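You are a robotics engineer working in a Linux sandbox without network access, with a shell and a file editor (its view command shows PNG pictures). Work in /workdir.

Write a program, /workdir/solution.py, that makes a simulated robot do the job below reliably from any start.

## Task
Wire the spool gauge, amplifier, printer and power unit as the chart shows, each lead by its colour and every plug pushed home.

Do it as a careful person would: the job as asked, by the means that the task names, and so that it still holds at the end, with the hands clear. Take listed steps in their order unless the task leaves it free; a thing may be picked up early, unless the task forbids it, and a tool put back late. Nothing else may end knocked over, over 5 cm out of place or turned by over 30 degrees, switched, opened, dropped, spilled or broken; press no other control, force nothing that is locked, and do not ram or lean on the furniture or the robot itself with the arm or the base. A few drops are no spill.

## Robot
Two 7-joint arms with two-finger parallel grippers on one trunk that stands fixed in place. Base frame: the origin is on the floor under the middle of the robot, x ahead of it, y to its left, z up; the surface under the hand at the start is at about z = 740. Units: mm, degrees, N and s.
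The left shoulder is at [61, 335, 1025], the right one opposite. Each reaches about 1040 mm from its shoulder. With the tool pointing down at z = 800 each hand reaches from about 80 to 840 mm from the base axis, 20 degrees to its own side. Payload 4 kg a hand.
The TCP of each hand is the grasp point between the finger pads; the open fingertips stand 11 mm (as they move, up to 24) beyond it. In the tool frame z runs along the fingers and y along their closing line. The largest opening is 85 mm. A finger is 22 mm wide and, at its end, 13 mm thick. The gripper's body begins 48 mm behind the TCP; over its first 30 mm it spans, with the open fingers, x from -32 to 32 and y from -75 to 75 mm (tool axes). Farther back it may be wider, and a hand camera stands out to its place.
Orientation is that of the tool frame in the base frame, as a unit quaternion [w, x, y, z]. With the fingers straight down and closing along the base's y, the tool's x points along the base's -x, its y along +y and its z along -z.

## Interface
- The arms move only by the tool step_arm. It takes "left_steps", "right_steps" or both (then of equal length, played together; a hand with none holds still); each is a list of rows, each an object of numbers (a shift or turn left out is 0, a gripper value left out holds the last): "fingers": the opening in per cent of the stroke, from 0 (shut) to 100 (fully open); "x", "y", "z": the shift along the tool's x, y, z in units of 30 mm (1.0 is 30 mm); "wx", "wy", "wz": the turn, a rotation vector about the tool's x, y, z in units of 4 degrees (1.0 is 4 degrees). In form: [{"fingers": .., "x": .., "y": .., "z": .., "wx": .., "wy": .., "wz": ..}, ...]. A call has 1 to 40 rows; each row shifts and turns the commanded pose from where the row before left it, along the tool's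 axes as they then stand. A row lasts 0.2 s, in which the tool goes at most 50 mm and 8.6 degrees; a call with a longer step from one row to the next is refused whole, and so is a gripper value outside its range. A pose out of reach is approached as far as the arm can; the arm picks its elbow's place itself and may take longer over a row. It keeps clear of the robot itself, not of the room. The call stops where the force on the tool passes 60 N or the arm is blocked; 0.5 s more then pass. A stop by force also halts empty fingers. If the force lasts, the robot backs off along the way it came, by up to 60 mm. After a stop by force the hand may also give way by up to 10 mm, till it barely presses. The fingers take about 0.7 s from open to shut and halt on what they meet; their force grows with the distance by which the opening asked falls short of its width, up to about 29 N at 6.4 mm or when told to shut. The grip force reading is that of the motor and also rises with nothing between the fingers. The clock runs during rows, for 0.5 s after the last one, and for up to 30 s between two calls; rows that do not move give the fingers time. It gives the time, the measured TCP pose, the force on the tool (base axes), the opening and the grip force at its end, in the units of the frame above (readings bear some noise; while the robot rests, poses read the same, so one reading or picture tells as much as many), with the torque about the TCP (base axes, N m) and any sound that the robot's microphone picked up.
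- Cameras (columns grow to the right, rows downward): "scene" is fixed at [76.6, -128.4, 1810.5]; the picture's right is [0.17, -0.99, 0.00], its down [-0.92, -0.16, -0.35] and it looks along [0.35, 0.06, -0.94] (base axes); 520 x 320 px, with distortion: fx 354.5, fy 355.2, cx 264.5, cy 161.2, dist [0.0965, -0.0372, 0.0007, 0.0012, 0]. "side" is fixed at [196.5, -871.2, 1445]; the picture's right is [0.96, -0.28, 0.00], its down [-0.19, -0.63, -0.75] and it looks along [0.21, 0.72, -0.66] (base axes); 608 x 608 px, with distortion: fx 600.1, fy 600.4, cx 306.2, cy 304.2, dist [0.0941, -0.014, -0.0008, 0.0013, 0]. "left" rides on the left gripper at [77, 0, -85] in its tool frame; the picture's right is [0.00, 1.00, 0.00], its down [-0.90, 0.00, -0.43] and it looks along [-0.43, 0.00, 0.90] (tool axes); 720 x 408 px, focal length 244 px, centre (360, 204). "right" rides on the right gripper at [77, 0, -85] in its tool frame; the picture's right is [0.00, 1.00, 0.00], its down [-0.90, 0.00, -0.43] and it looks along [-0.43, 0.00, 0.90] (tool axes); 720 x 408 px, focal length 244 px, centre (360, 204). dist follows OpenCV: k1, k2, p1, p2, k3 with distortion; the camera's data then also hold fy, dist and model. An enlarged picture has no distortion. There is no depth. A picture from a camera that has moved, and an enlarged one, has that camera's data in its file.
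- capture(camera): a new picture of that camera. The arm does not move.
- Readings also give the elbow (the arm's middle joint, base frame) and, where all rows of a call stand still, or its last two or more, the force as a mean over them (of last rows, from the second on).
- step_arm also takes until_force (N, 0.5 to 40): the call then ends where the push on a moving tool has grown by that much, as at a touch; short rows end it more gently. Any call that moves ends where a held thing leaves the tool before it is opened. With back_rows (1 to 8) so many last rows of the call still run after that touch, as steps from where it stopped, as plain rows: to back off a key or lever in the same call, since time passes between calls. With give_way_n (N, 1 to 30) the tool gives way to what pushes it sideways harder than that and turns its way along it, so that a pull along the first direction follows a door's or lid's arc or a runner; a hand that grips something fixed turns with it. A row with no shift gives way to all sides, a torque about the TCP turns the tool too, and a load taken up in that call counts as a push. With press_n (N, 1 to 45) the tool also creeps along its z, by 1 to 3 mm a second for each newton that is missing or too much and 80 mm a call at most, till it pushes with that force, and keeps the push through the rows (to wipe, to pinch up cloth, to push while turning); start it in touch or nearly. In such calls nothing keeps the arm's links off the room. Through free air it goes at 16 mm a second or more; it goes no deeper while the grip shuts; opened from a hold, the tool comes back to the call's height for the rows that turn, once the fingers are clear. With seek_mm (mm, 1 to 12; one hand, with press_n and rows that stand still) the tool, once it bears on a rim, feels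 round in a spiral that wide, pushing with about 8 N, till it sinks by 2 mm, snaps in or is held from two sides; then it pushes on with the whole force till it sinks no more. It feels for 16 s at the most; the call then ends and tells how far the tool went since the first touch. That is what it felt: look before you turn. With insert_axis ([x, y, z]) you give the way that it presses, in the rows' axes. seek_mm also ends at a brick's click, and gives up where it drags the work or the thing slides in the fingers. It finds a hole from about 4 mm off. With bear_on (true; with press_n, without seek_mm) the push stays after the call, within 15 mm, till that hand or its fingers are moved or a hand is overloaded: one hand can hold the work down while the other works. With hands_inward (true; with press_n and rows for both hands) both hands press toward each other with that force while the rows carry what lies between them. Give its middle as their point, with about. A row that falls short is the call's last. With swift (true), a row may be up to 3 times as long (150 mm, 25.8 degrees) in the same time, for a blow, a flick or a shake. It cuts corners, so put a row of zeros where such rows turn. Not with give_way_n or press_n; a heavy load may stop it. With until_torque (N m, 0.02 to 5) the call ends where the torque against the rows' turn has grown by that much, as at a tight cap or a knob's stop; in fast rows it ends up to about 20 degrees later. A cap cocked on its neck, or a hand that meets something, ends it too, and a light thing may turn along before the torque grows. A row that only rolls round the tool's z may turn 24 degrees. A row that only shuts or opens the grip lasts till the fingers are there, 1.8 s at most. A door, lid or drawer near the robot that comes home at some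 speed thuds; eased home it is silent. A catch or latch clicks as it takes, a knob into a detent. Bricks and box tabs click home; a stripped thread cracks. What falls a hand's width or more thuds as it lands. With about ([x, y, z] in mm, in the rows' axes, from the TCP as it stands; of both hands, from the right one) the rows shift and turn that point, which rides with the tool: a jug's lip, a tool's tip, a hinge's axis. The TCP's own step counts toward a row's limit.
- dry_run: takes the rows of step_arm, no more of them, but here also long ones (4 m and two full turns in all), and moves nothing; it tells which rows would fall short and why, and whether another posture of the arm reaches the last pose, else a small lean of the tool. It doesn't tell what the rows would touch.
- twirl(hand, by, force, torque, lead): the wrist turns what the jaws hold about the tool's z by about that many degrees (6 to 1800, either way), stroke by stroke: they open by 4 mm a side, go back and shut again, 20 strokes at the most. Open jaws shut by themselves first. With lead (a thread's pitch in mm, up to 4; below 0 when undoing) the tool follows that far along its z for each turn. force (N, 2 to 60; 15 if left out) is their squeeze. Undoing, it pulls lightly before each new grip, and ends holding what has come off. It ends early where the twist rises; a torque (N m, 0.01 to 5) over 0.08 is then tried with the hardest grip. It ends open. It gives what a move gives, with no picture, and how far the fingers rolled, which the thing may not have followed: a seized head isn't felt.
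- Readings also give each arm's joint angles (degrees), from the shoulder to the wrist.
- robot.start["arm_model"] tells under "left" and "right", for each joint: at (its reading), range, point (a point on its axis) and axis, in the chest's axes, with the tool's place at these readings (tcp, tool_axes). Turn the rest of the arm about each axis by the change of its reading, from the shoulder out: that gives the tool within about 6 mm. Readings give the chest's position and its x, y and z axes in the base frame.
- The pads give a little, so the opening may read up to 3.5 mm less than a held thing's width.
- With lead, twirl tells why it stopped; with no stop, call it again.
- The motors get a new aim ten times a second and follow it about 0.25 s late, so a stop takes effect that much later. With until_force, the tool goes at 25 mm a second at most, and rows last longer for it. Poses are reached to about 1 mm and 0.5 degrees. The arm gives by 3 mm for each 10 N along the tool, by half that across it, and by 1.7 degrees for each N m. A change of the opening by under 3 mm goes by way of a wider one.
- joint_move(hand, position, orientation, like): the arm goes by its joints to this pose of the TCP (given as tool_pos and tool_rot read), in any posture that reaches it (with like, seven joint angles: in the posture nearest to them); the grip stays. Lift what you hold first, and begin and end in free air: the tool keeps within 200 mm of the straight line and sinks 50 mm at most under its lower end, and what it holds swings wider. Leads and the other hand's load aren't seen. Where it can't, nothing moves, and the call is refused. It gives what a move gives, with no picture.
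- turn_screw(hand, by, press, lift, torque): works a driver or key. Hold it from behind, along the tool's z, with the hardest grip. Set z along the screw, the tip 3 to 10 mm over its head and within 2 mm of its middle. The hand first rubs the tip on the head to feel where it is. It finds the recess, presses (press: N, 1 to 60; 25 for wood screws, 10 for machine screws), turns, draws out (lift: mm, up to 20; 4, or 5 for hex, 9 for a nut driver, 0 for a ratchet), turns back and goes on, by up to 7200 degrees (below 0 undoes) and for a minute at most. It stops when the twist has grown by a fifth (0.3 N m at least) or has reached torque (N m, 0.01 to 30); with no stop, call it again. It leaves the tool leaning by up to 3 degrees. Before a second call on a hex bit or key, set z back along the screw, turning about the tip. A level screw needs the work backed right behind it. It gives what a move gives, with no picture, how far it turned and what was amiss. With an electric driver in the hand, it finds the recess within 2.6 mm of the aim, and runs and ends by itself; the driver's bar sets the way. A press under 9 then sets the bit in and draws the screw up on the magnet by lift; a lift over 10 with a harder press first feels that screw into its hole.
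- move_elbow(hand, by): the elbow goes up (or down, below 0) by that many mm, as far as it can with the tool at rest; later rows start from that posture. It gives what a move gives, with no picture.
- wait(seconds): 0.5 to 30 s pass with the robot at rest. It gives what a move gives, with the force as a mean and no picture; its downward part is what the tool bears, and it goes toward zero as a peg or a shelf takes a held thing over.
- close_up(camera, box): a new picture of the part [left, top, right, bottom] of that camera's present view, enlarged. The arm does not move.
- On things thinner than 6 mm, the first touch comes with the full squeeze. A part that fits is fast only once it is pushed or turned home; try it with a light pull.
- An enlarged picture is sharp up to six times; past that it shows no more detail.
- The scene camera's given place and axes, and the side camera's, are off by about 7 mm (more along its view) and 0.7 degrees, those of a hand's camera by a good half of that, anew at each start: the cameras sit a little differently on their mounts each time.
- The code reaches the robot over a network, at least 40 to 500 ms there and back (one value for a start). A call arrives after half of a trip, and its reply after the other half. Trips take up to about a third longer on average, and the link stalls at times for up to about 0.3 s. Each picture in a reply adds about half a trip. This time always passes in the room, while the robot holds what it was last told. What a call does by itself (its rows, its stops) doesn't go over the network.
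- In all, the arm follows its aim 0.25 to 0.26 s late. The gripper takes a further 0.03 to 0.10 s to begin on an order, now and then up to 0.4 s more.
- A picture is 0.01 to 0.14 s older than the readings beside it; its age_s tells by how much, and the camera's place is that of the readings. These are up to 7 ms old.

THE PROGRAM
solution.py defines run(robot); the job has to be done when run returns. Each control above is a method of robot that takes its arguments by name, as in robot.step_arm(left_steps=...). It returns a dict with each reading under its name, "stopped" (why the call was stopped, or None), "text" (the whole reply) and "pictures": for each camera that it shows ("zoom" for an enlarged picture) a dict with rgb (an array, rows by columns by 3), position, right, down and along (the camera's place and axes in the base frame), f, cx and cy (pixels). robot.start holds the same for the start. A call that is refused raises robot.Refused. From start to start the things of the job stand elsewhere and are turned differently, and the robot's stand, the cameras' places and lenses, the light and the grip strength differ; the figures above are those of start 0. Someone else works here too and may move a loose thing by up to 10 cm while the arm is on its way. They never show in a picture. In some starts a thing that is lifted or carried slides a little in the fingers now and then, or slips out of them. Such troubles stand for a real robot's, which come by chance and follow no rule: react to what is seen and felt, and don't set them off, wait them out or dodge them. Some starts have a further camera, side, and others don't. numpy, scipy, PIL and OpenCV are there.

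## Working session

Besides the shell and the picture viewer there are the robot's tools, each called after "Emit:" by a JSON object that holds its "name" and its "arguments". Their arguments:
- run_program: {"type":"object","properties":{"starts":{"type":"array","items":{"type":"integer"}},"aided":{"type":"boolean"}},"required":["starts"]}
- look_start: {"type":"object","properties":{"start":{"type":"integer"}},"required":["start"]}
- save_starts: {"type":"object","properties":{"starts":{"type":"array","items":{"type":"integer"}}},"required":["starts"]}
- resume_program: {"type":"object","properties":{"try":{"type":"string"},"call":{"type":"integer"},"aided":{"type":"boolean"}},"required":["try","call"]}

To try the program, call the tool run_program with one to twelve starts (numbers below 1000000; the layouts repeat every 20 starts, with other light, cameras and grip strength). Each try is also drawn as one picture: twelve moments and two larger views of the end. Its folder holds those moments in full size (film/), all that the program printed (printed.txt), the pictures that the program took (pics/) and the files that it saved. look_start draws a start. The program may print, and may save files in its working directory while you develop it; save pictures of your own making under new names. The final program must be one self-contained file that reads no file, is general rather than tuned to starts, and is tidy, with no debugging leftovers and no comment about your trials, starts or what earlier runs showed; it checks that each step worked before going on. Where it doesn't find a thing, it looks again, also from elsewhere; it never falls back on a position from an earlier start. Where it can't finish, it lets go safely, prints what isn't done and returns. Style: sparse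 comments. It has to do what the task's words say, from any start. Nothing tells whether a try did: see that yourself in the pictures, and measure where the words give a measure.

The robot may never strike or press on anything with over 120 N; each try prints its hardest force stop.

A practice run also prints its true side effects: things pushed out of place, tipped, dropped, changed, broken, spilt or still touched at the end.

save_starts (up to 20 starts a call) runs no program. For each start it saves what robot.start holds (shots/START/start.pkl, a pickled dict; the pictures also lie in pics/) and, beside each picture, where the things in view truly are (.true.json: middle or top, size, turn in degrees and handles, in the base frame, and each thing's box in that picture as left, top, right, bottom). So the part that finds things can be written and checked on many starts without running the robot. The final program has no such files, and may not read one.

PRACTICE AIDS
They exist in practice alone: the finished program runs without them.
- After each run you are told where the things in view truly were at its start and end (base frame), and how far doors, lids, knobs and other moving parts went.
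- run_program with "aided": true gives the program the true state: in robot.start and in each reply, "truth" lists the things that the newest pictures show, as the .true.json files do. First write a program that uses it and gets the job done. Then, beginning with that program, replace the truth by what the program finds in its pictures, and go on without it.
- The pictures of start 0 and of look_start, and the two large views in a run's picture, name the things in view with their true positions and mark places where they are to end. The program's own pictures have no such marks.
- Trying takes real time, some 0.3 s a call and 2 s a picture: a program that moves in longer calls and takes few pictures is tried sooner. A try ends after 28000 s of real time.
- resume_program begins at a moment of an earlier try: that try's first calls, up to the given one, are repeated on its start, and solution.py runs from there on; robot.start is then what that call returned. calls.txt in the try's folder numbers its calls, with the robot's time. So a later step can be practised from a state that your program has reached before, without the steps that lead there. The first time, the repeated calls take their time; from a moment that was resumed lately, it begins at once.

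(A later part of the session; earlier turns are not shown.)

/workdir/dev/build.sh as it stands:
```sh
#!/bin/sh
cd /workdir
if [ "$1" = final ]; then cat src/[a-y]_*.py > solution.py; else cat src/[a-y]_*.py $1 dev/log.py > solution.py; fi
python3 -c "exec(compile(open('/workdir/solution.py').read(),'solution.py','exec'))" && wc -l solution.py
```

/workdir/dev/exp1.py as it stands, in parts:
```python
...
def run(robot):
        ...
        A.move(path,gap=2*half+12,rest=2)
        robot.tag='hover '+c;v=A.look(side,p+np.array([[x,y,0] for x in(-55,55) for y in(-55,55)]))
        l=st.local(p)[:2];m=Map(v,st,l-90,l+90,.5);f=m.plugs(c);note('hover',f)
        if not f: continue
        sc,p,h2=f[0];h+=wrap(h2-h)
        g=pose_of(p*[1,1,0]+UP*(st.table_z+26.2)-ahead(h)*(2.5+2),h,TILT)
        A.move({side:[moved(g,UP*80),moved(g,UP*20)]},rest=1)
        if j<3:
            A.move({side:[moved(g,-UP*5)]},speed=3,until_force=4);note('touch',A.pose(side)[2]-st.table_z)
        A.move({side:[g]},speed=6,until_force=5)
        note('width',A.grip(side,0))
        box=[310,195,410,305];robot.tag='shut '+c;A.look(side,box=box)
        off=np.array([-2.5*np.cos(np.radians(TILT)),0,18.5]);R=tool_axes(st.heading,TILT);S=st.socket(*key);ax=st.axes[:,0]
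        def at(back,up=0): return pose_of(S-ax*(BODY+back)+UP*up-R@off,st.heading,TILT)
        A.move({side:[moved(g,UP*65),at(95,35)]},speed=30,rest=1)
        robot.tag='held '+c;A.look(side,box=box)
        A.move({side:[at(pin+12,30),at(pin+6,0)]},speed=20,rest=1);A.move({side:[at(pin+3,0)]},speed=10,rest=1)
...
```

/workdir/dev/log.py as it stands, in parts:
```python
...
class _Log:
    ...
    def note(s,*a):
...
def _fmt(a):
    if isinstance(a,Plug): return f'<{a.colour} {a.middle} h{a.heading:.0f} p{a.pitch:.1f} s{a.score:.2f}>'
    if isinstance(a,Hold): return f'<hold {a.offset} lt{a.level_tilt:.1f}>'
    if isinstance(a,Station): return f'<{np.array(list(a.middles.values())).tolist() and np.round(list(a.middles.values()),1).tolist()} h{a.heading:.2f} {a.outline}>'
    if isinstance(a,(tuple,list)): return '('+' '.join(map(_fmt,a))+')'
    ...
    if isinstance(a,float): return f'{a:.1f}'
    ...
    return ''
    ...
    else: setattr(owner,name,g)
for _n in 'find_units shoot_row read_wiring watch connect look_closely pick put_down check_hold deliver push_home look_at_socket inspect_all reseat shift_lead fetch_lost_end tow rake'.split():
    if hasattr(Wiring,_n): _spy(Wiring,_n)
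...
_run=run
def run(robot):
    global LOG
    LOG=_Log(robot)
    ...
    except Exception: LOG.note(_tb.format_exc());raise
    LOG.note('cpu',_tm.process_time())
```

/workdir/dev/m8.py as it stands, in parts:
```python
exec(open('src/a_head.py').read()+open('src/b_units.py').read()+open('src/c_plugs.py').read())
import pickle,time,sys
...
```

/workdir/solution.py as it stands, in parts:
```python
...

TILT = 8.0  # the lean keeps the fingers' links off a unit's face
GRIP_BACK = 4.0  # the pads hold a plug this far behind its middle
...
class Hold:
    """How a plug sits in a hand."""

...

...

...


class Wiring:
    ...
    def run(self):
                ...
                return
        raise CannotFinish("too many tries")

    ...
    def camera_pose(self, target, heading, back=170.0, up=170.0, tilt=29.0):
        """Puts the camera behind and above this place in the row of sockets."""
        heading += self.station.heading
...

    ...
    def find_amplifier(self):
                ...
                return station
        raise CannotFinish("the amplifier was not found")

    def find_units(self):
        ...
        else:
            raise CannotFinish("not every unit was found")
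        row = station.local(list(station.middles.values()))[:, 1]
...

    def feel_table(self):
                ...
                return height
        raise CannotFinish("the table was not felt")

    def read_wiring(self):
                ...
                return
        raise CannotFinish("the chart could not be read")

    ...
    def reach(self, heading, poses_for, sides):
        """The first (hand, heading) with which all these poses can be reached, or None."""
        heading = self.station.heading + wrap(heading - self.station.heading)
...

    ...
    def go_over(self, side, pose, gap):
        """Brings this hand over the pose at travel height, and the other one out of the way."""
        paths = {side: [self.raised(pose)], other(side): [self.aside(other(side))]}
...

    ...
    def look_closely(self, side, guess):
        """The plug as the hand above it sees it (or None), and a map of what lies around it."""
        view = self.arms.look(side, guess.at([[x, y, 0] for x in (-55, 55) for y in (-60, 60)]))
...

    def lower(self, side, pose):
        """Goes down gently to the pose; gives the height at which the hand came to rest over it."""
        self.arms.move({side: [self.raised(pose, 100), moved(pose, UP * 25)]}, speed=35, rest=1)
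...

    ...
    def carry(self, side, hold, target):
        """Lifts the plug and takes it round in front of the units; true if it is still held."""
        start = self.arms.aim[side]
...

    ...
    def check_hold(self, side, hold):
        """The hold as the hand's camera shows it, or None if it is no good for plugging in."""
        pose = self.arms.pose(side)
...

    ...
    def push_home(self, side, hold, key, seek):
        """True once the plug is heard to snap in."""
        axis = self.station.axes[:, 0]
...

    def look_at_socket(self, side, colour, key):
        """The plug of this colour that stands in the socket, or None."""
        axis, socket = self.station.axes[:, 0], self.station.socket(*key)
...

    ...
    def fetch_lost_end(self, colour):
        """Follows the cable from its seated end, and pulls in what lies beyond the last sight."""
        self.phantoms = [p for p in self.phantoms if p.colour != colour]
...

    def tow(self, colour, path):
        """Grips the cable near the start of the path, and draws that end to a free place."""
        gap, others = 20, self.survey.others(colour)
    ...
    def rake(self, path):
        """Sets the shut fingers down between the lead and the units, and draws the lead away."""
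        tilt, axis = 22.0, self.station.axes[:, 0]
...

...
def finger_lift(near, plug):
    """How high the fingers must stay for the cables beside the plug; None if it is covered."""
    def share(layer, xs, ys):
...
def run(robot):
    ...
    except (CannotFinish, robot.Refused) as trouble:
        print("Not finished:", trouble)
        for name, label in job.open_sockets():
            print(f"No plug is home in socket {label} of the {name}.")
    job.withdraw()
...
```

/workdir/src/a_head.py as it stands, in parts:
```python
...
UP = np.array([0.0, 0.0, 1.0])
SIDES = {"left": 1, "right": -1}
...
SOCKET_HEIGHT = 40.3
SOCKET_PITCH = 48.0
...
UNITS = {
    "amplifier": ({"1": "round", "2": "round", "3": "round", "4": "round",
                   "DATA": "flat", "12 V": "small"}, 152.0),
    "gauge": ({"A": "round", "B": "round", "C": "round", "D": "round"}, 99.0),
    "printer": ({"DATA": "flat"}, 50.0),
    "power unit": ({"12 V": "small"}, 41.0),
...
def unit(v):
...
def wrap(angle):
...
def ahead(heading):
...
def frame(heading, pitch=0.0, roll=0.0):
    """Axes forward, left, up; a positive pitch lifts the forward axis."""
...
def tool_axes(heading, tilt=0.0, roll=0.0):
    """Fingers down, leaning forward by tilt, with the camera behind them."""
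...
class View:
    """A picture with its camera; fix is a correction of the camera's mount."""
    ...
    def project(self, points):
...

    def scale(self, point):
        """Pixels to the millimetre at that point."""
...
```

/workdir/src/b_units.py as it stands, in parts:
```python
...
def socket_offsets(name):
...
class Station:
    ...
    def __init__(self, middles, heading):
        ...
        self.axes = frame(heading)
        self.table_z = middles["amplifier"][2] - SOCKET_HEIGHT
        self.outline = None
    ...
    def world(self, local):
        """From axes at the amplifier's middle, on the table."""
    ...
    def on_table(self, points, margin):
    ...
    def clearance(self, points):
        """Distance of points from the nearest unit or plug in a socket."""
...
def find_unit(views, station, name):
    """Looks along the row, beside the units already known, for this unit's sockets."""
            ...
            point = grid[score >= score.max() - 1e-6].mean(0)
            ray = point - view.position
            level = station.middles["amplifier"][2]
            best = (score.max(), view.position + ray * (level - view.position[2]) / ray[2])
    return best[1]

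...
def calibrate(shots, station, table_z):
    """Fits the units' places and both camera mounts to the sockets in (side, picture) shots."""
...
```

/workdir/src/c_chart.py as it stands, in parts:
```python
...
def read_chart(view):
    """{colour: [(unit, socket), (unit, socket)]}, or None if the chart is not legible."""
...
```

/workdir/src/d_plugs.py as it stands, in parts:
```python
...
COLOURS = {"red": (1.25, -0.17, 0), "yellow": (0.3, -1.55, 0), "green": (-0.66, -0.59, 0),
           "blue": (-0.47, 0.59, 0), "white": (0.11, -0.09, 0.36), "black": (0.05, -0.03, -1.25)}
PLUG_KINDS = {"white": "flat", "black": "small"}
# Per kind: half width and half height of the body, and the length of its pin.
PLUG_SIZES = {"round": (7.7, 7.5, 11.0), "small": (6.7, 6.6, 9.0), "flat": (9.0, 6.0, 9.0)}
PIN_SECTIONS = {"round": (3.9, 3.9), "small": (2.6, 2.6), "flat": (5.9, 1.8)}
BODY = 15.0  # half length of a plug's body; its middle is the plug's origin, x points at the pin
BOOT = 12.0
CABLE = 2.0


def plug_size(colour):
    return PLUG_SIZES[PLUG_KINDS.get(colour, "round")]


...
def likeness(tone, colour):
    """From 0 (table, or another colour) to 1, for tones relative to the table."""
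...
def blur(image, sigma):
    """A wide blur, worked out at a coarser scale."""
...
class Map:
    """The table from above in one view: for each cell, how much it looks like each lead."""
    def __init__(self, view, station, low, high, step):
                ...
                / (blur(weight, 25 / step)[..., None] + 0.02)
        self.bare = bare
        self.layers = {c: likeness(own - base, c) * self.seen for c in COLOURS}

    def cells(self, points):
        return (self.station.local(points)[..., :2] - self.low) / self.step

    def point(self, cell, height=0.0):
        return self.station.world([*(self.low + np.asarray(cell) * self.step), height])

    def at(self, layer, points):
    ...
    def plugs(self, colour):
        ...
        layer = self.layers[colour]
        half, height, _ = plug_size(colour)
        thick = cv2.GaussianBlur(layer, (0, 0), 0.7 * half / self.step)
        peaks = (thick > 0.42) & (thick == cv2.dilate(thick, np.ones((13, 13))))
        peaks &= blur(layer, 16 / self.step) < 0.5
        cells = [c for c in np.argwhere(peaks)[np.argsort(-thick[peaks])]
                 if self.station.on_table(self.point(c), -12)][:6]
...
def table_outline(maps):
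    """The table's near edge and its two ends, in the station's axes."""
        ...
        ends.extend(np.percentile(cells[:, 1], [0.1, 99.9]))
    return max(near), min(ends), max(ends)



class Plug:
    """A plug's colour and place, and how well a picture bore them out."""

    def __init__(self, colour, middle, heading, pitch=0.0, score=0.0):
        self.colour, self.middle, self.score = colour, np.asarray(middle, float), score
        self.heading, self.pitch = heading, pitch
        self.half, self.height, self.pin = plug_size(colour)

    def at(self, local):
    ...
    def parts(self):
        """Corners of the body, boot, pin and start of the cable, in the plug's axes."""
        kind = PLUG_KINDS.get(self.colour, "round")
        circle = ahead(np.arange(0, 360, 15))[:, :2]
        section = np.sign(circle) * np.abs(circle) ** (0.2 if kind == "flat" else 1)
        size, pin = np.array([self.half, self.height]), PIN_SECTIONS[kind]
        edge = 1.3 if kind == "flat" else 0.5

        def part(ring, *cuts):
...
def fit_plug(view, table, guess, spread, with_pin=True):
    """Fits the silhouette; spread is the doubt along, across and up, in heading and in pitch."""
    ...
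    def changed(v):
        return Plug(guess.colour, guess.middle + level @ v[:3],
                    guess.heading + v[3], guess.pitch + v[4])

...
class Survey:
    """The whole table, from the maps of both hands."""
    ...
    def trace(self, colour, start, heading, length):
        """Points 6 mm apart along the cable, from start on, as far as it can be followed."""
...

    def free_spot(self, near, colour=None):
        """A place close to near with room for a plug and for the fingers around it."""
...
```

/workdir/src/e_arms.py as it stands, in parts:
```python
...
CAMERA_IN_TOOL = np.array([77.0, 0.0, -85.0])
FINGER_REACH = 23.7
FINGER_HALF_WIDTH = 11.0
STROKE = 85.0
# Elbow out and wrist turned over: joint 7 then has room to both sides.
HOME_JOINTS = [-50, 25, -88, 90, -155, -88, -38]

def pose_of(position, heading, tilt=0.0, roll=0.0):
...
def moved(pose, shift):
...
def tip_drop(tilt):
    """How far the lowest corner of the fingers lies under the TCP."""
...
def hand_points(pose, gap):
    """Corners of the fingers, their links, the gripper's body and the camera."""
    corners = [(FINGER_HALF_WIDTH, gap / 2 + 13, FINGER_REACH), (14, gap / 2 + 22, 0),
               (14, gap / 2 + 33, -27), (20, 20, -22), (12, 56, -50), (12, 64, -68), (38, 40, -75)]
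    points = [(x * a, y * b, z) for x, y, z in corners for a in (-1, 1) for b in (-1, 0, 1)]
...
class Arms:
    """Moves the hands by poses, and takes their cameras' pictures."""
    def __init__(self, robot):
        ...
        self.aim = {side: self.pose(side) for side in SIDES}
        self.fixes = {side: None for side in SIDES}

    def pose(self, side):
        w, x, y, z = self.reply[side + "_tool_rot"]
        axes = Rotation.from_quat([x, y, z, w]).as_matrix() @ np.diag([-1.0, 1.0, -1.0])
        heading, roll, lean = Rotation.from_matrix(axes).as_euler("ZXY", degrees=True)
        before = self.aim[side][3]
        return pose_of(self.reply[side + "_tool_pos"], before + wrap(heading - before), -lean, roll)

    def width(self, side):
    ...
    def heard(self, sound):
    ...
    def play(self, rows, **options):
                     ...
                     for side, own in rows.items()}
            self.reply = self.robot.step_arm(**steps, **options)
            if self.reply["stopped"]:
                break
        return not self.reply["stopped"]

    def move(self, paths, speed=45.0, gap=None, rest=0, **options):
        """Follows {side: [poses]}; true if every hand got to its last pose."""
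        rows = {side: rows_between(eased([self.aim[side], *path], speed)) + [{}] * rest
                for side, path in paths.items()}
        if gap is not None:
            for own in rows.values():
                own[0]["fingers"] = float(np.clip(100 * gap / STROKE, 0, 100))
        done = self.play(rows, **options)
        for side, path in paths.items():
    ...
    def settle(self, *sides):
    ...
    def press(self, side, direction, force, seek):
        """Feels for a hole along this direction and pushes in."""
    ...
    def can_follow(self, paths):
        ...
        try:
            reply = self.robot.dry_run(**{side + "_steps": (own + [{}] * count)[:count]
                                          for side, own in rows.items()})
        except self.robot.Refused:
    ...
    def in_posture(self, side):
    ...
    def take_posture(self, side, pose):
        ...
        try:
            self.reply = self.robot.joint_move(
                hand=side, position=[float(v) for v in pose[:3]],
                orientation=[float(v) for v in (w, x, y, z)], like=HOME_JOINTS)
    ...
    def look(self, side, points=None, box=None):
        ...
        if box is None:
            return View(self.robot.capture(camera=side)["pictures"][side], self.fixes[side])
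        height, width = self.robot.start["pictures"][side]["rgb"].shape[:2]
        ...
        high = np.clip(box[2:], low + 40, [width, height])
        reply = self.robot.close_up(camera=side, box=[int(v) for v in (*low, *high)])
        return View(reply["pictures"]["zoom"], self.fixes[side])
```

View /workdir/v/m.png

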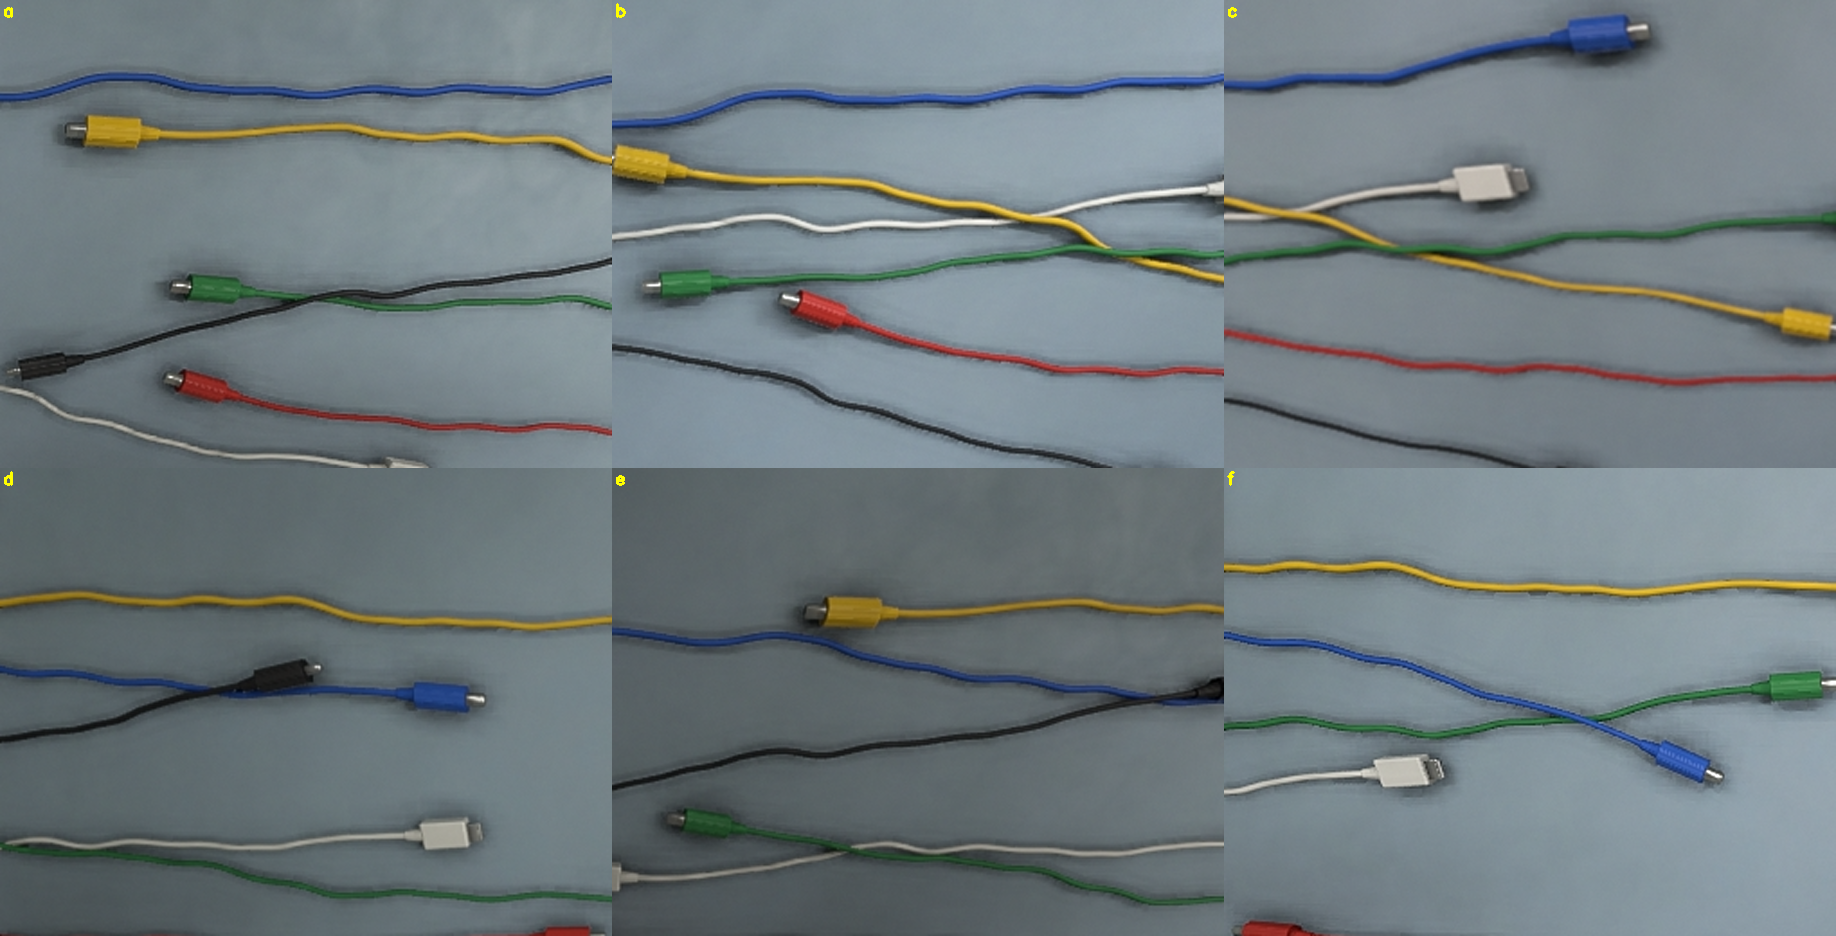

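```bash
cd /workdir && mkdir -p old && cp -r src old/src7 && python3 - <<'E'
import re
def sub(path,a,b,count=1):
    s=open(path).read()
    assert s.count(a)>=1,(path,a)
    open(path,'w').write(s.replace(a,b) if count==0 else s.replace(a,b,count))
d='src/d_plugs.py'
sub(d,'''# Per kind: half width and half height of the body, and the length of its pin.
PLUG_SIZES = {"round": (7.7, 7.5, 11.0), "small": (6.7, 6.6, 9.0), "flat": (9.0, 6.0, 9.0)}
PIN_SECTIONS = {"round": (3.9, 3.9), "small": (2.6, 2.6), "flat": (5.9, 1.8)}
''','''# Per kind: half width and half height of the body, and the length of its pin.
PLUG_SIZES = {"round": (7.7, 7.5, 11.0), "small": (6.7, 6.6, 9.0), "flat": (9.0, 6.0, 9.0),
              "on edge": (6.0, 9.0, 9.0)}
PIN_SECTIONS = {"round": (3.9, 3.9), "small": (2.6, 2.6), "flat": (5.9, 1.8), "on edge": (1.8, 5.9)}
LEAD_LENGTHS = {"round": 548.0, "small": 468.0, "flat": 468.0}
''')
sub(d,'''def plug_size(colour):
    return PLUG_SIZES[PLUG_KINDS.get(colour, "round")]
''','''def kind_of(colour):
    return PLUG_KINDS.get(colour, "round")
''')
sub(d,'half, height, _ = plug_size(colour)','half, height, _ = PLUG_SIZES[kind_of(colour)]')
sub(d,'''        self.bare = bare
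        self.layers = {c: likeness(own - base, c) * self.seen for c in COLOURS}
''','''        self.bare = bare
        self.layers = {c: likeness(own - base, c) * self.seen for c in COLOURS}
        self.seated = np.zeros(x.shape, np.uint8)
        for key in station.taken:
            ends = station.socket(*key) - np.outer([0, 2 * BODY], station.axes[:, 0])
            a, b = np.round(self.cells(view.onto(ends, station.table_z + 6))).astype(int)
            cv2.line(self.seated, a[::-1].tolist(), b[::-1].tolist(), 1, round(26 / step))
''')
sub(d,'''        peaks &= blur(layer, 16 / self.step) < 0.5
''','''        peaks &= (blur(layer, 16 / self.step) < 0.5) & (self.seated == 0)
''')
sub(d,'''    return max(near), min(ends), max(ends)



class''','''    return max(near), min(ends), max(ends)


class''')
sub(d,'''    def __init__(self, colour, middle, heading, pitch=0.0, score=0.0):
        self.colour, self.middle, self.score = colour, np.asarray(middle, float), score
        self.heading, self.pitch = heading, pitch
        self.half, self.height, self.pin = plug_size(colour)
''','''    def __init__(self, colour, middle, heading, pitch=0.0, score=0.0, kind=None):
        self.colour, self.middle, self.score = colour, np.asarray(middle, float), score
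        self.heading, self.pitch, self.kind = heading, pitch, kind or kind_of(colour)
        self.half, self.height, self.pin = PLUG_SIZES[self.kind]
''')
sub(d,'''        kind = PLUG_KINDS.get(self.colour, "round")
        circle = ahead(np.arange(0, 360, 15))[:, :2]
        section = np.sign(circle) * np.abs(circle) ** (0.2 if kind == "flat" else 1)
        size, pin = np.array([self.half, self.height]), PIN_SECTIONS[kind]
        edge = 1.3 if kind == "flat" else 0.5
''','''        boxy = kind_of(self.colour) == "flat"
        circle = ahead(np.arange(0, 360, 15))[:, :2]
        section = np.sign(circle) * np.abs(circle) ** (0.2 if boxy else 1)
        size, pin = np.array([self.half, self.height]), PIN_SECTIONS[self.kind]
        edge = 1.3 if boxy else 0.5
''')
sub(d,'''                    guess.heading + v[3], guess.pitch + v[4])''','''                    guess.heading + v[3], guess.pitch + v[4], kind=guess.kind)''')
s=open(d).read()
i=s.index('    def free_spot(')
s=s[:i]+'''    def lies_on_top(self, a, b):
        """True if no other cable hides any of the cable between these two plugs."""
        parts, _ = ndimage.label(self.layers[a.colour] > 0.4, np.ones((3, 3)))
        first, second = (parts[tuple(np.round(self.grid.cells(p.middle)).astype(int))]
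                         for p in (a, b))
        return first == second != 0

    def free_spot(self, near, colour=None, toward=None):
        """A place close to near, with room for a plug and for the fingers around it."""
        taken = self.others(colour) > 0.4
        room = ndimage.distance_transform_edt(~taken)[::4, ::4] * self.grid.step
        cells = np.stack(np.indices(room.shape), -1) * 4
        local = self.grid.low + cells * self.grid.step
        points = self.station.world(np.insert(local, 2, 0, -1))
        score = 8 * np.minimum(room, 32) - np.linalg.norm((points - near)[..., :2], axis=-1)
        if toward is not None:
            score += 10 * np.minimum((points - near) @ toward, 0)
        score[(local[..., 0] > -95) | ~self.station.on_table(points, 45)] = -np.inf
        return points[np.unravel_index(score.argmax(), score.shape)]

'''
open(d,'w').write(s)
sub('src/a_head.py','''    def scale(self, point):''','''    def onto(self, points, z):
        """Where the lines of sight through these points reach that height."""
        rays = np.asarray(points, float) - self.position
        return self.position + rays * (z - self.position[2]) / rays[..., 2:]

    def scale(self, point):''')
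sub('src/b_units.py','''            ray = point - view.position
            level = station.middles["amplifier"][2]
            best = (score.max(), view.position + ray * (level - view.position[2]) / ray[2])
''','''            best = (score.max(), view.onto(point, station.middles["amplifier"][2]))
''')
e='src/e_arms.py'
sub(e,'HOME_JOINTS = [-50, 25, -88, 90, -155, -88, -38]','HOME_JOINTS = [-60, 45, -95, 90, -135, -95, -30]')
sub(e,'''               (14, gap / 2 + 33, -27), (20, 20, -22), (12, 56, -50), (12, 64, -68), (38, 40, -75)]''',
'''               (14, gap / 2 + 33, -27), (20, 20, -22), (12, 56, -50), (12, 64, -68), (38, 40, -75),
               (38, 45, -150), (38, 45, -240)]''')
sub(e,'''        self.fixes = {side: None for side in SIDES}
''','''        self.fixes = {side: None for side in SIDES}
        self.postures = {}
        self.popped = False  # a plug was heard to come out

    def call(self, control, **arguments):
        reply = getattr(self.robot, control)(**arguments)
        self.popped = self.popped or "pop" in str(reply.get("heard"))
        return reply
''')
sub(e,'self.reply = self.robot.step_arm(**steps, **options)','self.reply = self.call("step_arm", **steps, **options)')
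sub(e,'''            reply = self.robot.dry_run(**{side + "_steps": (own + [{}] * count)[:count]
                                          for side, own in rows.items()})''','''            reply = self.call("dry_run", **{side + "_steps": (own + [{}] * count)[:count]
                                            for side, own in rows.items()})''')
sub(e,'''            self.reply = self.robot.joint_move(
                hand=side, position''','''            self.reply = self.call(
                "joint_move", hand=side, position''')
sub(e,'''        return not self.reply["stopped"]

    def look(''','''        return not self.reply["stopped"]

    def keep_posture(self, side, pose):
        """The elbow creeps inward as an arm works; called at one pose, this sets it out again."""
        angles = np.array(self.reply[side + "_joint angles"])
        if np.abs(angles - self.postures.get(side, np.inf)).max() > 12 \\
                and self.take_posture(side, pose):
            self.postures[side] = np.array(self.reply[side + "_joint angles"])

    def look(''')
sub(e,'''            return View(self.robot.capture(camera=side)["pictures"][side], self.fixes[side])''','''            return View(self.call("capture", camera=side)["pictures"][side], self.fixes[side])''')
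sub(e,'reply = self.robot.close_up(camera=side,','reply = self.call("close_up", camera=side,')
E
cat > src/f_job.py <<'E'


# --------------------------------------------------------------------- job

TILT = 8.0  # the lean keeps the fingers' links off a unit's face
GRIP_BACK = 4.0  # the pads hold a plug this far behind its middle
GRIP_HEIGHT = tip_drop(TILT) + 0.8
OVER_CABLE = 2 * CABLE
TRAVEL_HEIGHT = 125.0
CARRY_HEIGHT = 100.0
DRAG_HEIGHT = 65.0
GRIP_WIDTHS = {"round": 14.8, "small": 12.9, "flat": 18.1, "on edge": 12.0}
HELD_SCORES = {"round": 0.75, "small": 0.62, "flat": 0.42}
WATCH_PLACES = {"left": (-190, 330, 355), "right": (-190, -290, 355)}
# Along the row, the leads to the gauge belong left of this, the others right of it.
DIVIDE = socket_offsets("amplifier")["DATA"] + SOCKET_PITCH / 2
MOST_ROUNDS = 70


class CannotFinish(Exception):
    pass


def other(side):
    return "left" if side == "right" else "right"


def heading_of(vector):
    return np.degrees(np.arctan2(vector[..., 1], vector[..., 0]))


def open_gap(plug):
    return 2 * plug.half + 9


def among(plug, plugs):
    return any(p.colour == plug.colour and np.linalg.norm(p.middle - plug.middle) < 14
               for p in plugs)


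def finger_lift(near, plug):
    """How high the fingers must stay for the cables beside the plug; None if it is covered."""
    def share(layer, xs, ys):
        return near.at(layer, plug.at([[(x, y, 0) for x in xs for y in ys]])).mean()

    along = np.arange(-GRIP_BACK - 14, -GRIP_BACK + 14.1)
    body = np.arange(1 - plug.half, plug.half - 0.9)
    beside = np.arange(plug.half + 1.5, plug.half + 17)
    lift = 0.0
    for colour, layer in near.layers.items():
        own = colour == plug.colour
        for sign in (-1, 1):
            ys = sign * beside[4 if own or colour == "black" else 0:]
            if share(layer, along, ys) < 0.04:
                continue
            thick = cv2.erode(layer, np.ones((15, 15)))
            if share(thick, along, ys) > 0.02 or (not own and share(layer, along, body) > 0.05):
                return None
            lift = OVER_CABLE
    return lift


class Hold:
    """How a plug sits in a hand."""

    def __init__(self, side, plug, pose):
        self.side, self.colour, self.kind = side, plug.colour, plug.kind
        self.gap = open_gap(plug)
        self.offset = (plug.middle - pose[:3]) @ tool_axes(*pose[3:])
        self.offset[1] = 0
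        self.level_tilt = pose[4] - plug.pitch

    def plug(self, pose):
        return Plug(self.colour, pose[:3] + tool_axes(*pose[3:]) @ self.offset, pose[3],
                    pose[4] - self.level_tilt, kind=self.kind)

    def pose(self, middle, heading, roll=0.0):
        tilt = np.clip(self.level_tilt, 3, 22)
        return pose_of(middle - tool_axes(heading, tilt, roll) @ self.offset, heading, tilt, roll)


class Wiring:
    """Sorts the leads to their sides, then plugs in the inner ends, then the outer ends.

    In that order no plug is carried over a cable that lies on its own, so no leads hook.
    """

    def __init__(self, robot):
        self.arms = Arms(robot)
        self.station = self.survey = None
        self.wiring = {}
        self.table_tones = {}
        self.seated = {}  # socket: (hand that looked, where the plug was seen)
        self.setbacks = dict.fromkeys(COLOURS, 0)  # failed steps since a lead's last good one
        self.draws = dict.fromkeys(COLOURS, 0)
        self.snags = []  # plugs whose pick failed where they lay
        self.phantoms = []  # what looked like a plug from afar only
        self.tried = []  # places where a cable was towed or raked

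    def run(self):
        self.turn_wrists_over()
        self.find_units()
        self.read_wiring()
        for _ in range(MOST_ROUNDS):
            if self.open_sockets() and not self.arms.popped:
                self.next_step()
            elif self.inspect_all() and not self.open_sockets():
                return
        raise CannotFinish("too many tries")

    # ---- getting to know the room

    def turn_wrists_over(self):
        for x, y, z in [(390, 300, 1120), (430, 380, 1100), (360, 440, 1140), (470, 300, 1080)] * 2:
            poses = {side: pose_of([x, y * sign, z], 0) for side, sign in SIDES.items()}
            waiting = [side for side in SIDES if not self.arms.in_posture(side)]
            if waiting:
                self.arms.move({side: [poses[side]] for side in SIDES}, gap=STROKE, rest=1)
            for side in waiting:
                self.arms.take_posture(side, poses[side])

    def camera_pose(self, target, heading, back=170.0, up=170.0, tilt=29.0):
        """Puts the camera behind and above this place in the row of sockets."""
        heading += self.station.heading
        camera = self.station.world([0, target, SOCKET_HEIGHT + up]) - ahead(heading) * back
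        return pose_of(camera - tool_axes(heading, tilt) @ CAMERA_IN_TOOL, heading, tilt)

    def shoot_row(self, targets, heading, **stand):
        self.arms.move({s: [self.camera_pose(targets[s], heading, **stand)] for s in SIDES}, rest=1)
        self.arms.settle(*SIDES)
        return [(s, self.arms.look(s, box=[120, 10, 600, 282]).picture) for s in SIDES]

    def find_amplifier(self):
        for side, x, y in [("right", 430, -200), ("right", 350, -120), ("left", 430, 150),
                           ("right", 500, -300), ("left", 350, 300)]:
            away = pose_of([390, 420 * SIDES[other(side)], 1120], 0)
            self.arms.move({side: [pose_of([x, y, 1080], 0, 22)], other(side): [away]}, rest=1)
            station = find_amplifier(self.arms.look(side))
            if station:
                return station
        raise CannotFinish("the amplifier was not found")

    def find_units(self):
        station = self.station = self.find_amplifier()
        shots = []
        for left, right in [(220, -200), (330, -320), (140, -400), (420, -140)]:
            new = self.shoot_row({"left": left, "right": right}, 0, back=200, up=150, tilt=29)
            shots += new
            for name in [n for n in UNITS if n not in station.middles]:
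                middle = find_unit([View(picture) for _, picture in new], station, name)
                if middle is not None:
                    station.middles[name] = middle
            if len(station.middles) == len(UNITS):
                break
        else:
            raise CannotFinish("not every unit was found")
        row = station.local(list(station.middles.values()))[:, 1]
        for heading in (-35, 35):
            shots += self.shoot_row({"left": row.max() - 30, "right": row.min() + 90}, heading)
        shots += self.shoot_row({"left": 130, "right": row.min() + 30}, 0)
        self.survey = Survey(self.watch())
        self.station.outline = table_outline(self.survey.maps)
        self.station, self.arms.fixes = calibrate(shots, station, self.feel_table())

    def feel_table(self):
        """The table's height, from two touches on bare places that agree."""
        heights = []
        for place in [(-240, -480), (-130, -420), (-200, -300), (-130, -150), (-240, -50)]:
            spot = self.survey.free_spot(self.station.world([*place, 0]))
            pose = pose_of(spot + UP * tip_drop(TILT), self.station.heading, TILT)
            self.arms.move({"right": [moved(pose, UP * 70), moved(pose, UP * 20)]}, gap=24, rest=1)
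            if not self.arms.move({"right": [moved(pose, -UP * 20)]}, speed=3, until_force=4):
                heights = sorted([*heights, self.arms.pose("right")[2] - tip_drop(TILT)])
            self.arms.move({"right": [moved(pose, UP * 70)]})
            if len(heights) > 1 and heights[1] - heights[0] < 1.3:
                return np.mean(heights[:2])
        raise CannotFinish("the table was not felt")

    def read_wiring(self):
        chart = self.station.world([[x, y, z] for x, z in ((150, 60), (280, 300))
                                    for y in (-230, 230)])
        for side, place, tilt in [("right", (-110, 0, 340), 44), ("right", (-150, -50, 340), 40),
                                  ("left", (-110, 30, 340), 42), ("right", (-70, 0, 380), 38)]:
            pose = pose_of(self.station.world(place), self.station.heading, tilt)
            self.arms.move({side: [pose], other(side): [self.aside(other(side))]},
                           gap=STROKE, rest=1)
            self.wiring = read_chart(self.arms.look(side, chart)) or {}
            if self.wiring:
                return
        raise CannotFinish("the chart could not be read")

    def watch_pose(self, side):
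        return pose_of(self.station.world(WATCH_PLACES[side]), self.station.heading)

    def aside(self, side):
        return pose_of([400, 520 * SIDES[side], self.station.table_z + 355], 0)

    def watch(self, shift=(0, 0, 0)):
        """A map of the table from each hand."""
        self.arms.move({s: [moved(self.watch_pose(s), shift)] for s in SIDES}, rest=2)
        if not any(shift):
            for side in SIDES:
                self.arms.keep_posture(side, self.watch_pose(side))
        maps = [Map(self.arms.look(s, box=[130, 0, 590, 240]), self.station,
                    (-400, -700), (0, 700), 1.25) for s in SIDES]
        self.table_tones = {side: m.table for side, m in zip(SIDES, maps)}
        return maps

    def look_around(self):
        """Per lead, {socket: its loose plug}; looks from elsewhere too if a plug is missing."""
        maps = []
        for shift in [(0, 0, 0), (50, 90, -60), (-40, -110, 0)]:
            maps += self.watch(shift)
            self.survey = Survey(maps)
            ends = {colour: self.loose_plugs(colour) for colour in self.wiring}
            if sum(map(len, ends.values())) == len(self.open_sockets()):
                break
        return ends

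    # ---- choosing what to do

    def open_sockets(self, colour=None):
        return [key for c, keys in self.wiring.items() for key in keys
                if key not in self.seated and colour in (None, c)]

    def loose_plugs(self, colour):
        sockets = self.open_sockets(colour)
        if not sockets:
            return {}
        plugs = [p for p in self.survey.plugs(colour) if not among(p, self.phantoms)]
        plugs = plugs[:len(sockets)]
        far = [[np.sum((p.middle - self.station.socket(*key)) ** 2) for key in sockets]
               for p in plugs]
        pairs = zip(*linear_sum_assignment(np.reshape(far, (len(plugs), len(sockets)))))
        return {sockets[k]: plugs[i] for i, k in pairs}

    def steps_for(self, colour, ends):
        """(urgency, action, plug, socket) for what could be done next with this lead."""
        inner, outer = sorted(self.wiring[colour], key=lambda key: key[0] != "amplifier")
        row = self.station.local(self.station.socket(*outer))[1]
        steps = []
        if outer in ends and inner not in self.seated and self.draws[colour] < 2:
            if inner not in ends:
                steps.append((-1000, self.draw_out, ends[outer], outer))
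            elif (self.station.local(ends[inner].middle)[1] - DIVIDE) * np.sign(row) < 10:
                on_top = self.survey.lies_on_top(ends[inner], ends[outer])
                steps.append((-1000 - 300 * on_top, self.draw_out, ends[outer], outer))
        if inner in ends:
            distance = -self.station.local(ends[inner].middle)[0]
            steps.append((distance - 500, self.connect, ends[inner], inner))
        if outer in ends:
            steps.append((abs(row), self.connect, ends[outer], outer))
        if self.setbacks[colour] > 3:
            turn = self.setbacks[colour] // 2 % max(1, len(steps))
            steps = [(300 * self.setbacks[colour] - 2000, *step[1:]) for step in steps[turn:][:1]]
        return steps

    def next_step(self):
        steps = [step for colour, ends in self.look_around().items()
                 for step in self.steps_for(colour, ends)]
        if steps:
            _, action, plug, key = min(steps, key=lambda step: step[0])
            done = action(plug, key)
            self.setbacks[plug.colour] = 0 if done else self.setbacks[plug.colour] + 1
        else:
            colour = min((c for c in self.wiring if self.open_sockets(c)), key=self.setbacks.get)
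            self.setbacks[colour] += 1
            self.fetch_lost_end(colour)

    # ---- moving about

    def has_room(self, pose, gap):
        return self.station.clearance(hand_points(pose, gap)).min() > 2

    def reach(self, heading, poses_for, sides):
        """The first (hand, heading) with which all these poses can be reached, or None."""
        heading = self.station.heading + wrap(heading - self.station.heading)
        headings = [heading] + [heading - 360 * np.sign(heading)] * bool(abs(heading) > 110)
        for turned in headings:
            for side in sides:
                if self.arms.can_follow({side: poses_for(turned),
                                         other(side): [self.aside(other(side))]}):
                    return side, turned
        return None

    def sides_for(self, *points):
        return sorted(SIDES, key=lambda side: -SIDES[side] * np.mean(points, 0)[1])

    def go_over(self, side, pose, gap):
        """Brings this hand over the pose at travel height, and the other one out of the way."""
        paths = {side: [self.raised(pose)], other(side): [self.aside(other(side))]}
        if np.linalg.norm((self.arms.aim[other(side)] - pose)[:3]) < 280:
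            self.arms.move({other(side): paths[other(side)]})
        return self.arms.move(paths, gap=gap, rest=2)

    def raised(self, pose, height=TRAVEL_HEIGHT):
        return moved(pose, UP * (self.station.table_z + height - pose[2]))

    def lower(self, side, pose):
        """Goes down gently to the pose; gives the height at which the hand came to rest over it."""
        start = self.arms.aim[side]
        if np.abs(start - moved(pose, UP * 25)).max() > 2:
            over = moved(pose, UP * max(25, start[2] - pose[2] - 25))
            self.arms.move({side: [over, moved(pose, UP * 25)]}, speed=35, rest=1)
        if not self.arms.move({side: [pose]}, speed=4, until_force=4):
            self.arms.move({side: [moved(self.arms.aim[side], UP * 0.8)]}, speed=4)
        return self.arms.pose(side)[2] - pose[2]

    def let_go(self, side, gap):
        self.arms.grip(side, gap)
        pose = self.arms.aim[side]
        self.arms.move({side: [moved(pose, UP * 20), self.raised(pose, 140)]}, speed=35, rest=1)

    # ---- picking a plug up

    def grip_pose(self, plug, heading=None):
        heading = plug.heading if heading is None else heading
        back = GRIP_BACK + (GRIP_HEIGHT - plug.height) * np.tan(np.radians(TILT))
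        return self.raised(pose_of(plug.middle - ahead(heading) * back, heading, TILT), GRIP_HEIGHT)

    def take(self, plug, goal):
        """A hold on the plug by a hand that reaches the goal; else it betters the plug's place."""
        def picking(heading):
            grip = self.grip_pose(plug, heading)
            return [self.raised(grip), grip, self.raised(grip)]

        for _ in range(3):
            if among(plug, self.snags) or not self.has_room(self.grip_pose(plug), open_gap(plug)):
                break
            sides = self.sides_for(plug.middle, goal[:3])
            direct = self.reach(plug.heading, lambda h: picking(h) + [goal], sides)
            plan = direct or self.reach(plug.heading, picking, sides)
            if not plan:
                break
            side, heading = plan
            self.go_over(side, moved(self.grip_pose(plug, heading), ahead(heading) * 20),
                         open_gap(plug))
            seen, near = self.look_closely(side, plug)
            if seen is None:
                self.phantoms.append(plug)
                return None
            turn = wrap(seen.heading - heading)
            settled = np.linalg.norm(seen.middle - plug.middle) < 20 and abs(turn) < 25
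            plug = seen
            plug.heading = heading + turn
            if not settled or not self.has_room(self.grip_pose(plug), open_gap(plug)):
                continue
            lift = finger_lift(near, plug)
            if lift is None:
                break
            hold = self.pick(side, plug, lift)
            if hold is None:
                self.snags.append(plug)
            elif hold.kind == "on edge":
                self.lay_flat(hold)
            elif direct:
                return hold
            else:
                self.put_down(hold, self.survey.free_spot(plug.middle, plug.colour))
            return None
        self.shift_lead(plug)
        return None

    def look_closely(self, side, guess):
        """The plug as the hand above it sees it (or None), and a map of what lies around it."""
        view = self.arms.look(side, guess.at([[x, y, 0] for x in (-55, 55) for y in (-60, 60)]))
        centre = self.station.local(guess.middle)[:2]
        near = Map(view, self.station, centre - 90, centre + 90, 0.5)
        rough = [p for p in near.plugs(guess.colour)
                 if np.linalg.norm(p.middle - guess.middle) < 50][:1]
        kinds = [kind_of(guess.colour)] + ["on edge"] * (kind_of(guess.colour) == "flat")
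        starts = [Plug(p.colour, view.onto(p.middle, self.station.table_z + PLUG_SIZES[kind][1]),
                       p.heading + turn, kind=kind)
                  for p in rough for turn in (0, 180) for kind in kinds]
        fits = [fit_plug(view, self.table_tones[side], p, [4, 2, 0.7, 4, 2]) for p in starts]
        return max(fits, key=lambda plug: plug.score, default=None), near

    def holds(self, hold):
        return abs(self.arms.width(hold.side) - GRIP_WIDTHS[hold.kind]) < 1.1

    def pick(self, side, plug, lift):
        pose = self.grip_pose(plug)
        kinds = ["flat", "on edge"] if kind_of(plug.colour) == "flat" else [plug.kind]
        for height in sorted({lift, OVER_CABLE}):
            if height + self.lower(side, moved(pose, UP * height)) > OVER_CABLE + 1.6:
                break
            self.arms.grip(side, 0)
            for kind in kinds:
                lying = self.raised(pose_of(plug.middle, 0), PLUG_SIZES[kind][1])[:3]
                hold = Hold(side, Plug(plug.colour, lying, plug.heading, kind=kind),
                            self.arms.pose(side))
                if self.holds(hold):
                    return hold
            self.arms.grip(side, open_gap(plug))
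        self.let_go(side, open_gap(plug))
        return None

    def carry(self, hold, target, height=CARRY_HEIGHT):
        """Lifts the plug and takes it round in front of the units; true if it is still held."""
        top = self.raised(self.arms.aim[hold.side], height)
        back = max(0, self.station.local(top[:3])[0] + 80)
        path = [top, moved(top, -self.station.axes[:, 0] * back), target]
        self.arms.move({hold.side: path}, speed=30, rest=2)
        return self.holds(hold)

    def put_down(self, hold, spot, turn=0.0, height=CARRY_HEIGHT):
        """Lays the plug on the spot, turned by that much from the sockets' direction."""
        plug = hold.plug(self.arms.aim[hold.side])
        pose = hold.pose(spot + UP * (plug.height + 1.5), self.station.heading + turn)
        held = self.carry(hold, self.raised(pose, height), height)
        if held:
            self.lower(hold.side, pose)
        self.let_go(hold.side, hold.gap)
        return held

    def lay_flat(self, hold):
        """Rolls a flat plug that stands on edge over, each time the other way."""
        side = hold.side
        plug = hold.plug(self.arms.aim[side])
        spot = self.survey.free_spot(plug.middle, plug.colour)
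        sign = 1 if self.setbacks[hold.colour] % 2 else -1
        for roll in (55 * sign, -55 * sign, 0):
            pose = hold.pose(spot + UP * 27, plug.heading, roll)
            path = [self.raised(self.arms.aim[side], DRAG_HEIGHT), moved(pose, UP * 25), pose]
            if not roll or self.has_room(pose, hold.gap) and self.arms.can_follow({side: path}):
                break
        self.arms.move({side: path}, speed=25, rest=1)
        self.arms.grip(side, hold.gap)
        away = moved(pose, -40 * tool_axes(*pose[3:])[:, 2])
        upright = self.raised(pose_of(away[:3], plug.heading, TILT))
        self.arms.move({side: [away, upright]}, speed=30, rest=1)

    def draw_out(self, plug, key):
        """Draws a lead by its outer plug until its inner plug lies on its own side."""
        sign = np.sign(self.station.local(self.station.socket(*key))[1])
        lane = self.station.local(plug.middle)[0]
        end = self.station.world([lane, DIVIDE + sign * (40 + LEAD_LENGTHS[plug.kind]), 0])
        spot = self.survey.free_spot(end, plug.colour, self.station.axes[:, 1] * sign)
        goal = pose_of(spot + UP * GRIP_HEIGHT, self.station.heading + 70 * sign, TILT)
        hold = self.take(plug, goal)
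        done = bool(hold) and self.put_down(hold, spot, 70 * sign, DRAG_HEIGHT)
        self.draws[plug.colour] += done
        return done

    # ---- plugging in

    def connect(self, plug, key):
        socket = self.station.socket(*key)
        goal = pose_of(socket + UP * 18 - self.station.axes[:, 0] * 15, self.station.heading, TILT)
        hold = self.take(plug, goal)
        return bool(hold) and self.deliver(hold, key)

    def check_hold(self, hold):
        """The hold as the hand's camera shows it, or None if it is no good for plugging in."""
        pose = self.arms.pose(hold.side)
        expected = hold.plug(pose)
        view = self.arms.look(hold.side, expected.at([[-45, -15, 0], [50, 15, 0]]))
        seen = fit_plug(view, self.table_tones[hold.side], expected, [3, 1, 1.5, 1, 4])
        if seen.score < HELD_SCORES[hold.kind] - 0.05 * self.setbacks[hold.colour]:
            return None
        ends = [[-BODY, 0, 0], [BODY, 0, 0]]
        shifts = view.project(seen.at(ends)) - view.project(expected.at(ends))
        if np.abs(shifts[:, 1]).max() < 1.3 * view.scale(seen.middle):
            return hold
        hold = Hold(hold.side, seen, pose)
        return hold if abs(hold.level_tilt - TILT) < 13 and hold.offset[0] < 0 else None

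    def deliver(self, hold, key):
        side, socket, axis = hold.side, self.station.socket(*key), self.station.axes[:, 0]

        def before(distance, height=0.0):
            middle = socket - axis * (BODY + PLUG_SIZES[hold.kind][2] + distance) + UP * height
            return hold.pose(middle, self.station.heading)

        held = self.carry(hold, before(65, 35))
        for seek in (4, 7):
            checked = held and self.check_hold(hold)
            if not checked:
                break
            hold = checked
            self.arms.move({side: [before(14, 8), before(7)]}, speed=20, rest=1)
            self.arms.move({side: [before(3)]}, speed=6, rest=1)
            if self.holds(hold) and self.push_home(hold, seek):
                self.let_go(side, hold.gap)
                return self.confirm(side, hold.colour, key)
            self.arms.move({side: [moved(self.arms.aim[side], -axis * 22), before(65, 35)]},
                           speed=15, rest=2)
            held = self.holds(hold)
        if held:
            self.put_down(hold, self.survey.free_spot(socket - axis * 140, hold.colour))
        else:
            self.let_go(side, hold.gap)
        return False

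    def push_home(self, hold, seek):
        """True once the plug is heard to snap in."""
        self.arms.press(hold.side, self.station.axes[:, 0], 22, seek)
        if self.arms.reply["stopped"] and self.holds(hold) and not self.arms.heard("snap"):
            self.arms.press(hold.side, self.station.axes[:, 0], 28, 1)
        return self.arms.heard("snap")

    def look_at_socket(self, side, colour, key):
        """The plug of this colour that stands in the socket, or None."""
        socket = self.station.socket(*key)
        home = Plug(colour, socket - self.station.axes[:, 0] * BODY, self.station.heading)
        for shift in [(-30, 0, 0), (0, 35, 0)]:
            pose = pose_of(socket + self.station.axes @ shift, self.station.heading, TILT)
            self.arms.move({side: [self.raised(pose, 140)]}, rest=2)
            view = self.arms.look(side, home.at([[-45, -40, 0], [25, 40, 0]]))
            plug = fit_plug(view, self.table_tones[side], home, [4, 1.2, 0.3, 1, 1], with_pin=False)
            if plug.score > 0.55:
                return plug
        return None

    def confirm(self, side, colour, key):
        plug = self.look_at_socket(side, colour, key)
        if plug:
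            self.seated[key] = side, plug.middle
            self.station.taken.add(key)
        return plug is not None

    def inspect_all(self):
        """Looks at every seated plug again, and pushes home any that has worked loose."""
        colours = {key: colour for colour, keys in self.wiring.items() for key in keys}
        axis, sound = self.station.axes[:, 0], True
        self.arms.popped = False
        for side in SIDES:
            own = [key for key, (hand, _) in self.seated.items() if hand == side]
            self.arms.move({other(side): [self.aside(other(side))]})
            for key in sorted(own, key=lambda k: -SIDES[side] * self.station.socket(*k)[1]):
                plug = self.look_at_socket(side, colours[key], key)
                if plug and (self.seated[key][1] - plug.middle) @ axis < 1.5:
                    continue
                sound = False
                del self.seated[key]
                self.station.taken.discard(key)
                if plug:
                    self.reseat(side, plug, key)
        return sound

    def reseat(self, side, plug, key):
        pose = moved(self.grip_pose(plug), UP * (SOCKET_HEIGHT - plug.height - 2))
        self.arms.grip(side, open_gap(plug))
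        self.lower(side, pose)
        self.arms.grip(side, 0)
        hold = Hold(side, plug, self.arms.pose(side))
        self.arms.move({side: [moved(self.arms.aim[side], -self.station.axes[:, 0] * 22)]}, speed=8)
        self.arms.popped = False
        self.deliver(hold, key)

    # ---- moving a lead whose plug cannot be gripped

    def shift_lead(self, plug):
        self.snags = [p for p in self.snags if p.colour != plug.colour]
        boot = plug.at([-BODY - 9, 0, 0])
        path = self.survey.trace(plug.colour, boot, plug.heading + 180, 420)
        path = np.concatenate([plug.at([[-x, 0, 0] for x in (0, 6, 12, 18)]), path])
        cramped = self.station.local(plug.middle)[0] > -70
        done = cramped and (self.tow(plug.colour, path[:22], 400) or self.rake(path[:30]))
        if not (done or self.tow(plug.colour, path)):
            self.phantoms.append(plug)

    def fetch_lost_end(self, colour):
        """Follows the cable from its seated end, and pulls in what lies beyond the last sight."""
        self.phantoms = [p for p in self.phantoms if p.colour != colour]
        for key in set(self.wiring[colour]) & set(self.seated):
            boot = self.station.socket(*key) - self.station.axes[:, 0] * (2 * BODY + BOOT)
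            view = min((m.view for m in self.survey.maps),
                       key=lambda view: np.linalg.norm(view.position - boot))
            start = view.onto(boot, self.station.table_z + 6)
            path = self.survey.trace(colour, start, self.station.heading + 180, 560)
            self.tow(colour, path[:15:-1])

    def drawback(self, point):
        """A cost for setting the fingers down where they were before, or among hanging cables."""
        x, y, _ = self.station.local(point)
        rows = [self.station.local(self.station.socket(*key))[1] for key in self.seated]
        return 300 * sum(np.linalg.norm((point - p)[:2]) < 22 for p in self.tried[-6:]) \
            + 3 * max(0, x + 125) * any(abs(y - row) < 50 for row in rows)

    def tow(self, colour, path, most_cost=np.inf):
        """Grips the cable near the start of the path, and draws that end to a free place."""
        gap, others = 20, self.survey.others(colour)
        pads = np.array([[(x, y, 0) for x in range(-14, 15, 2) for y in range(-24, 25, 2)]], float)
        spots = []
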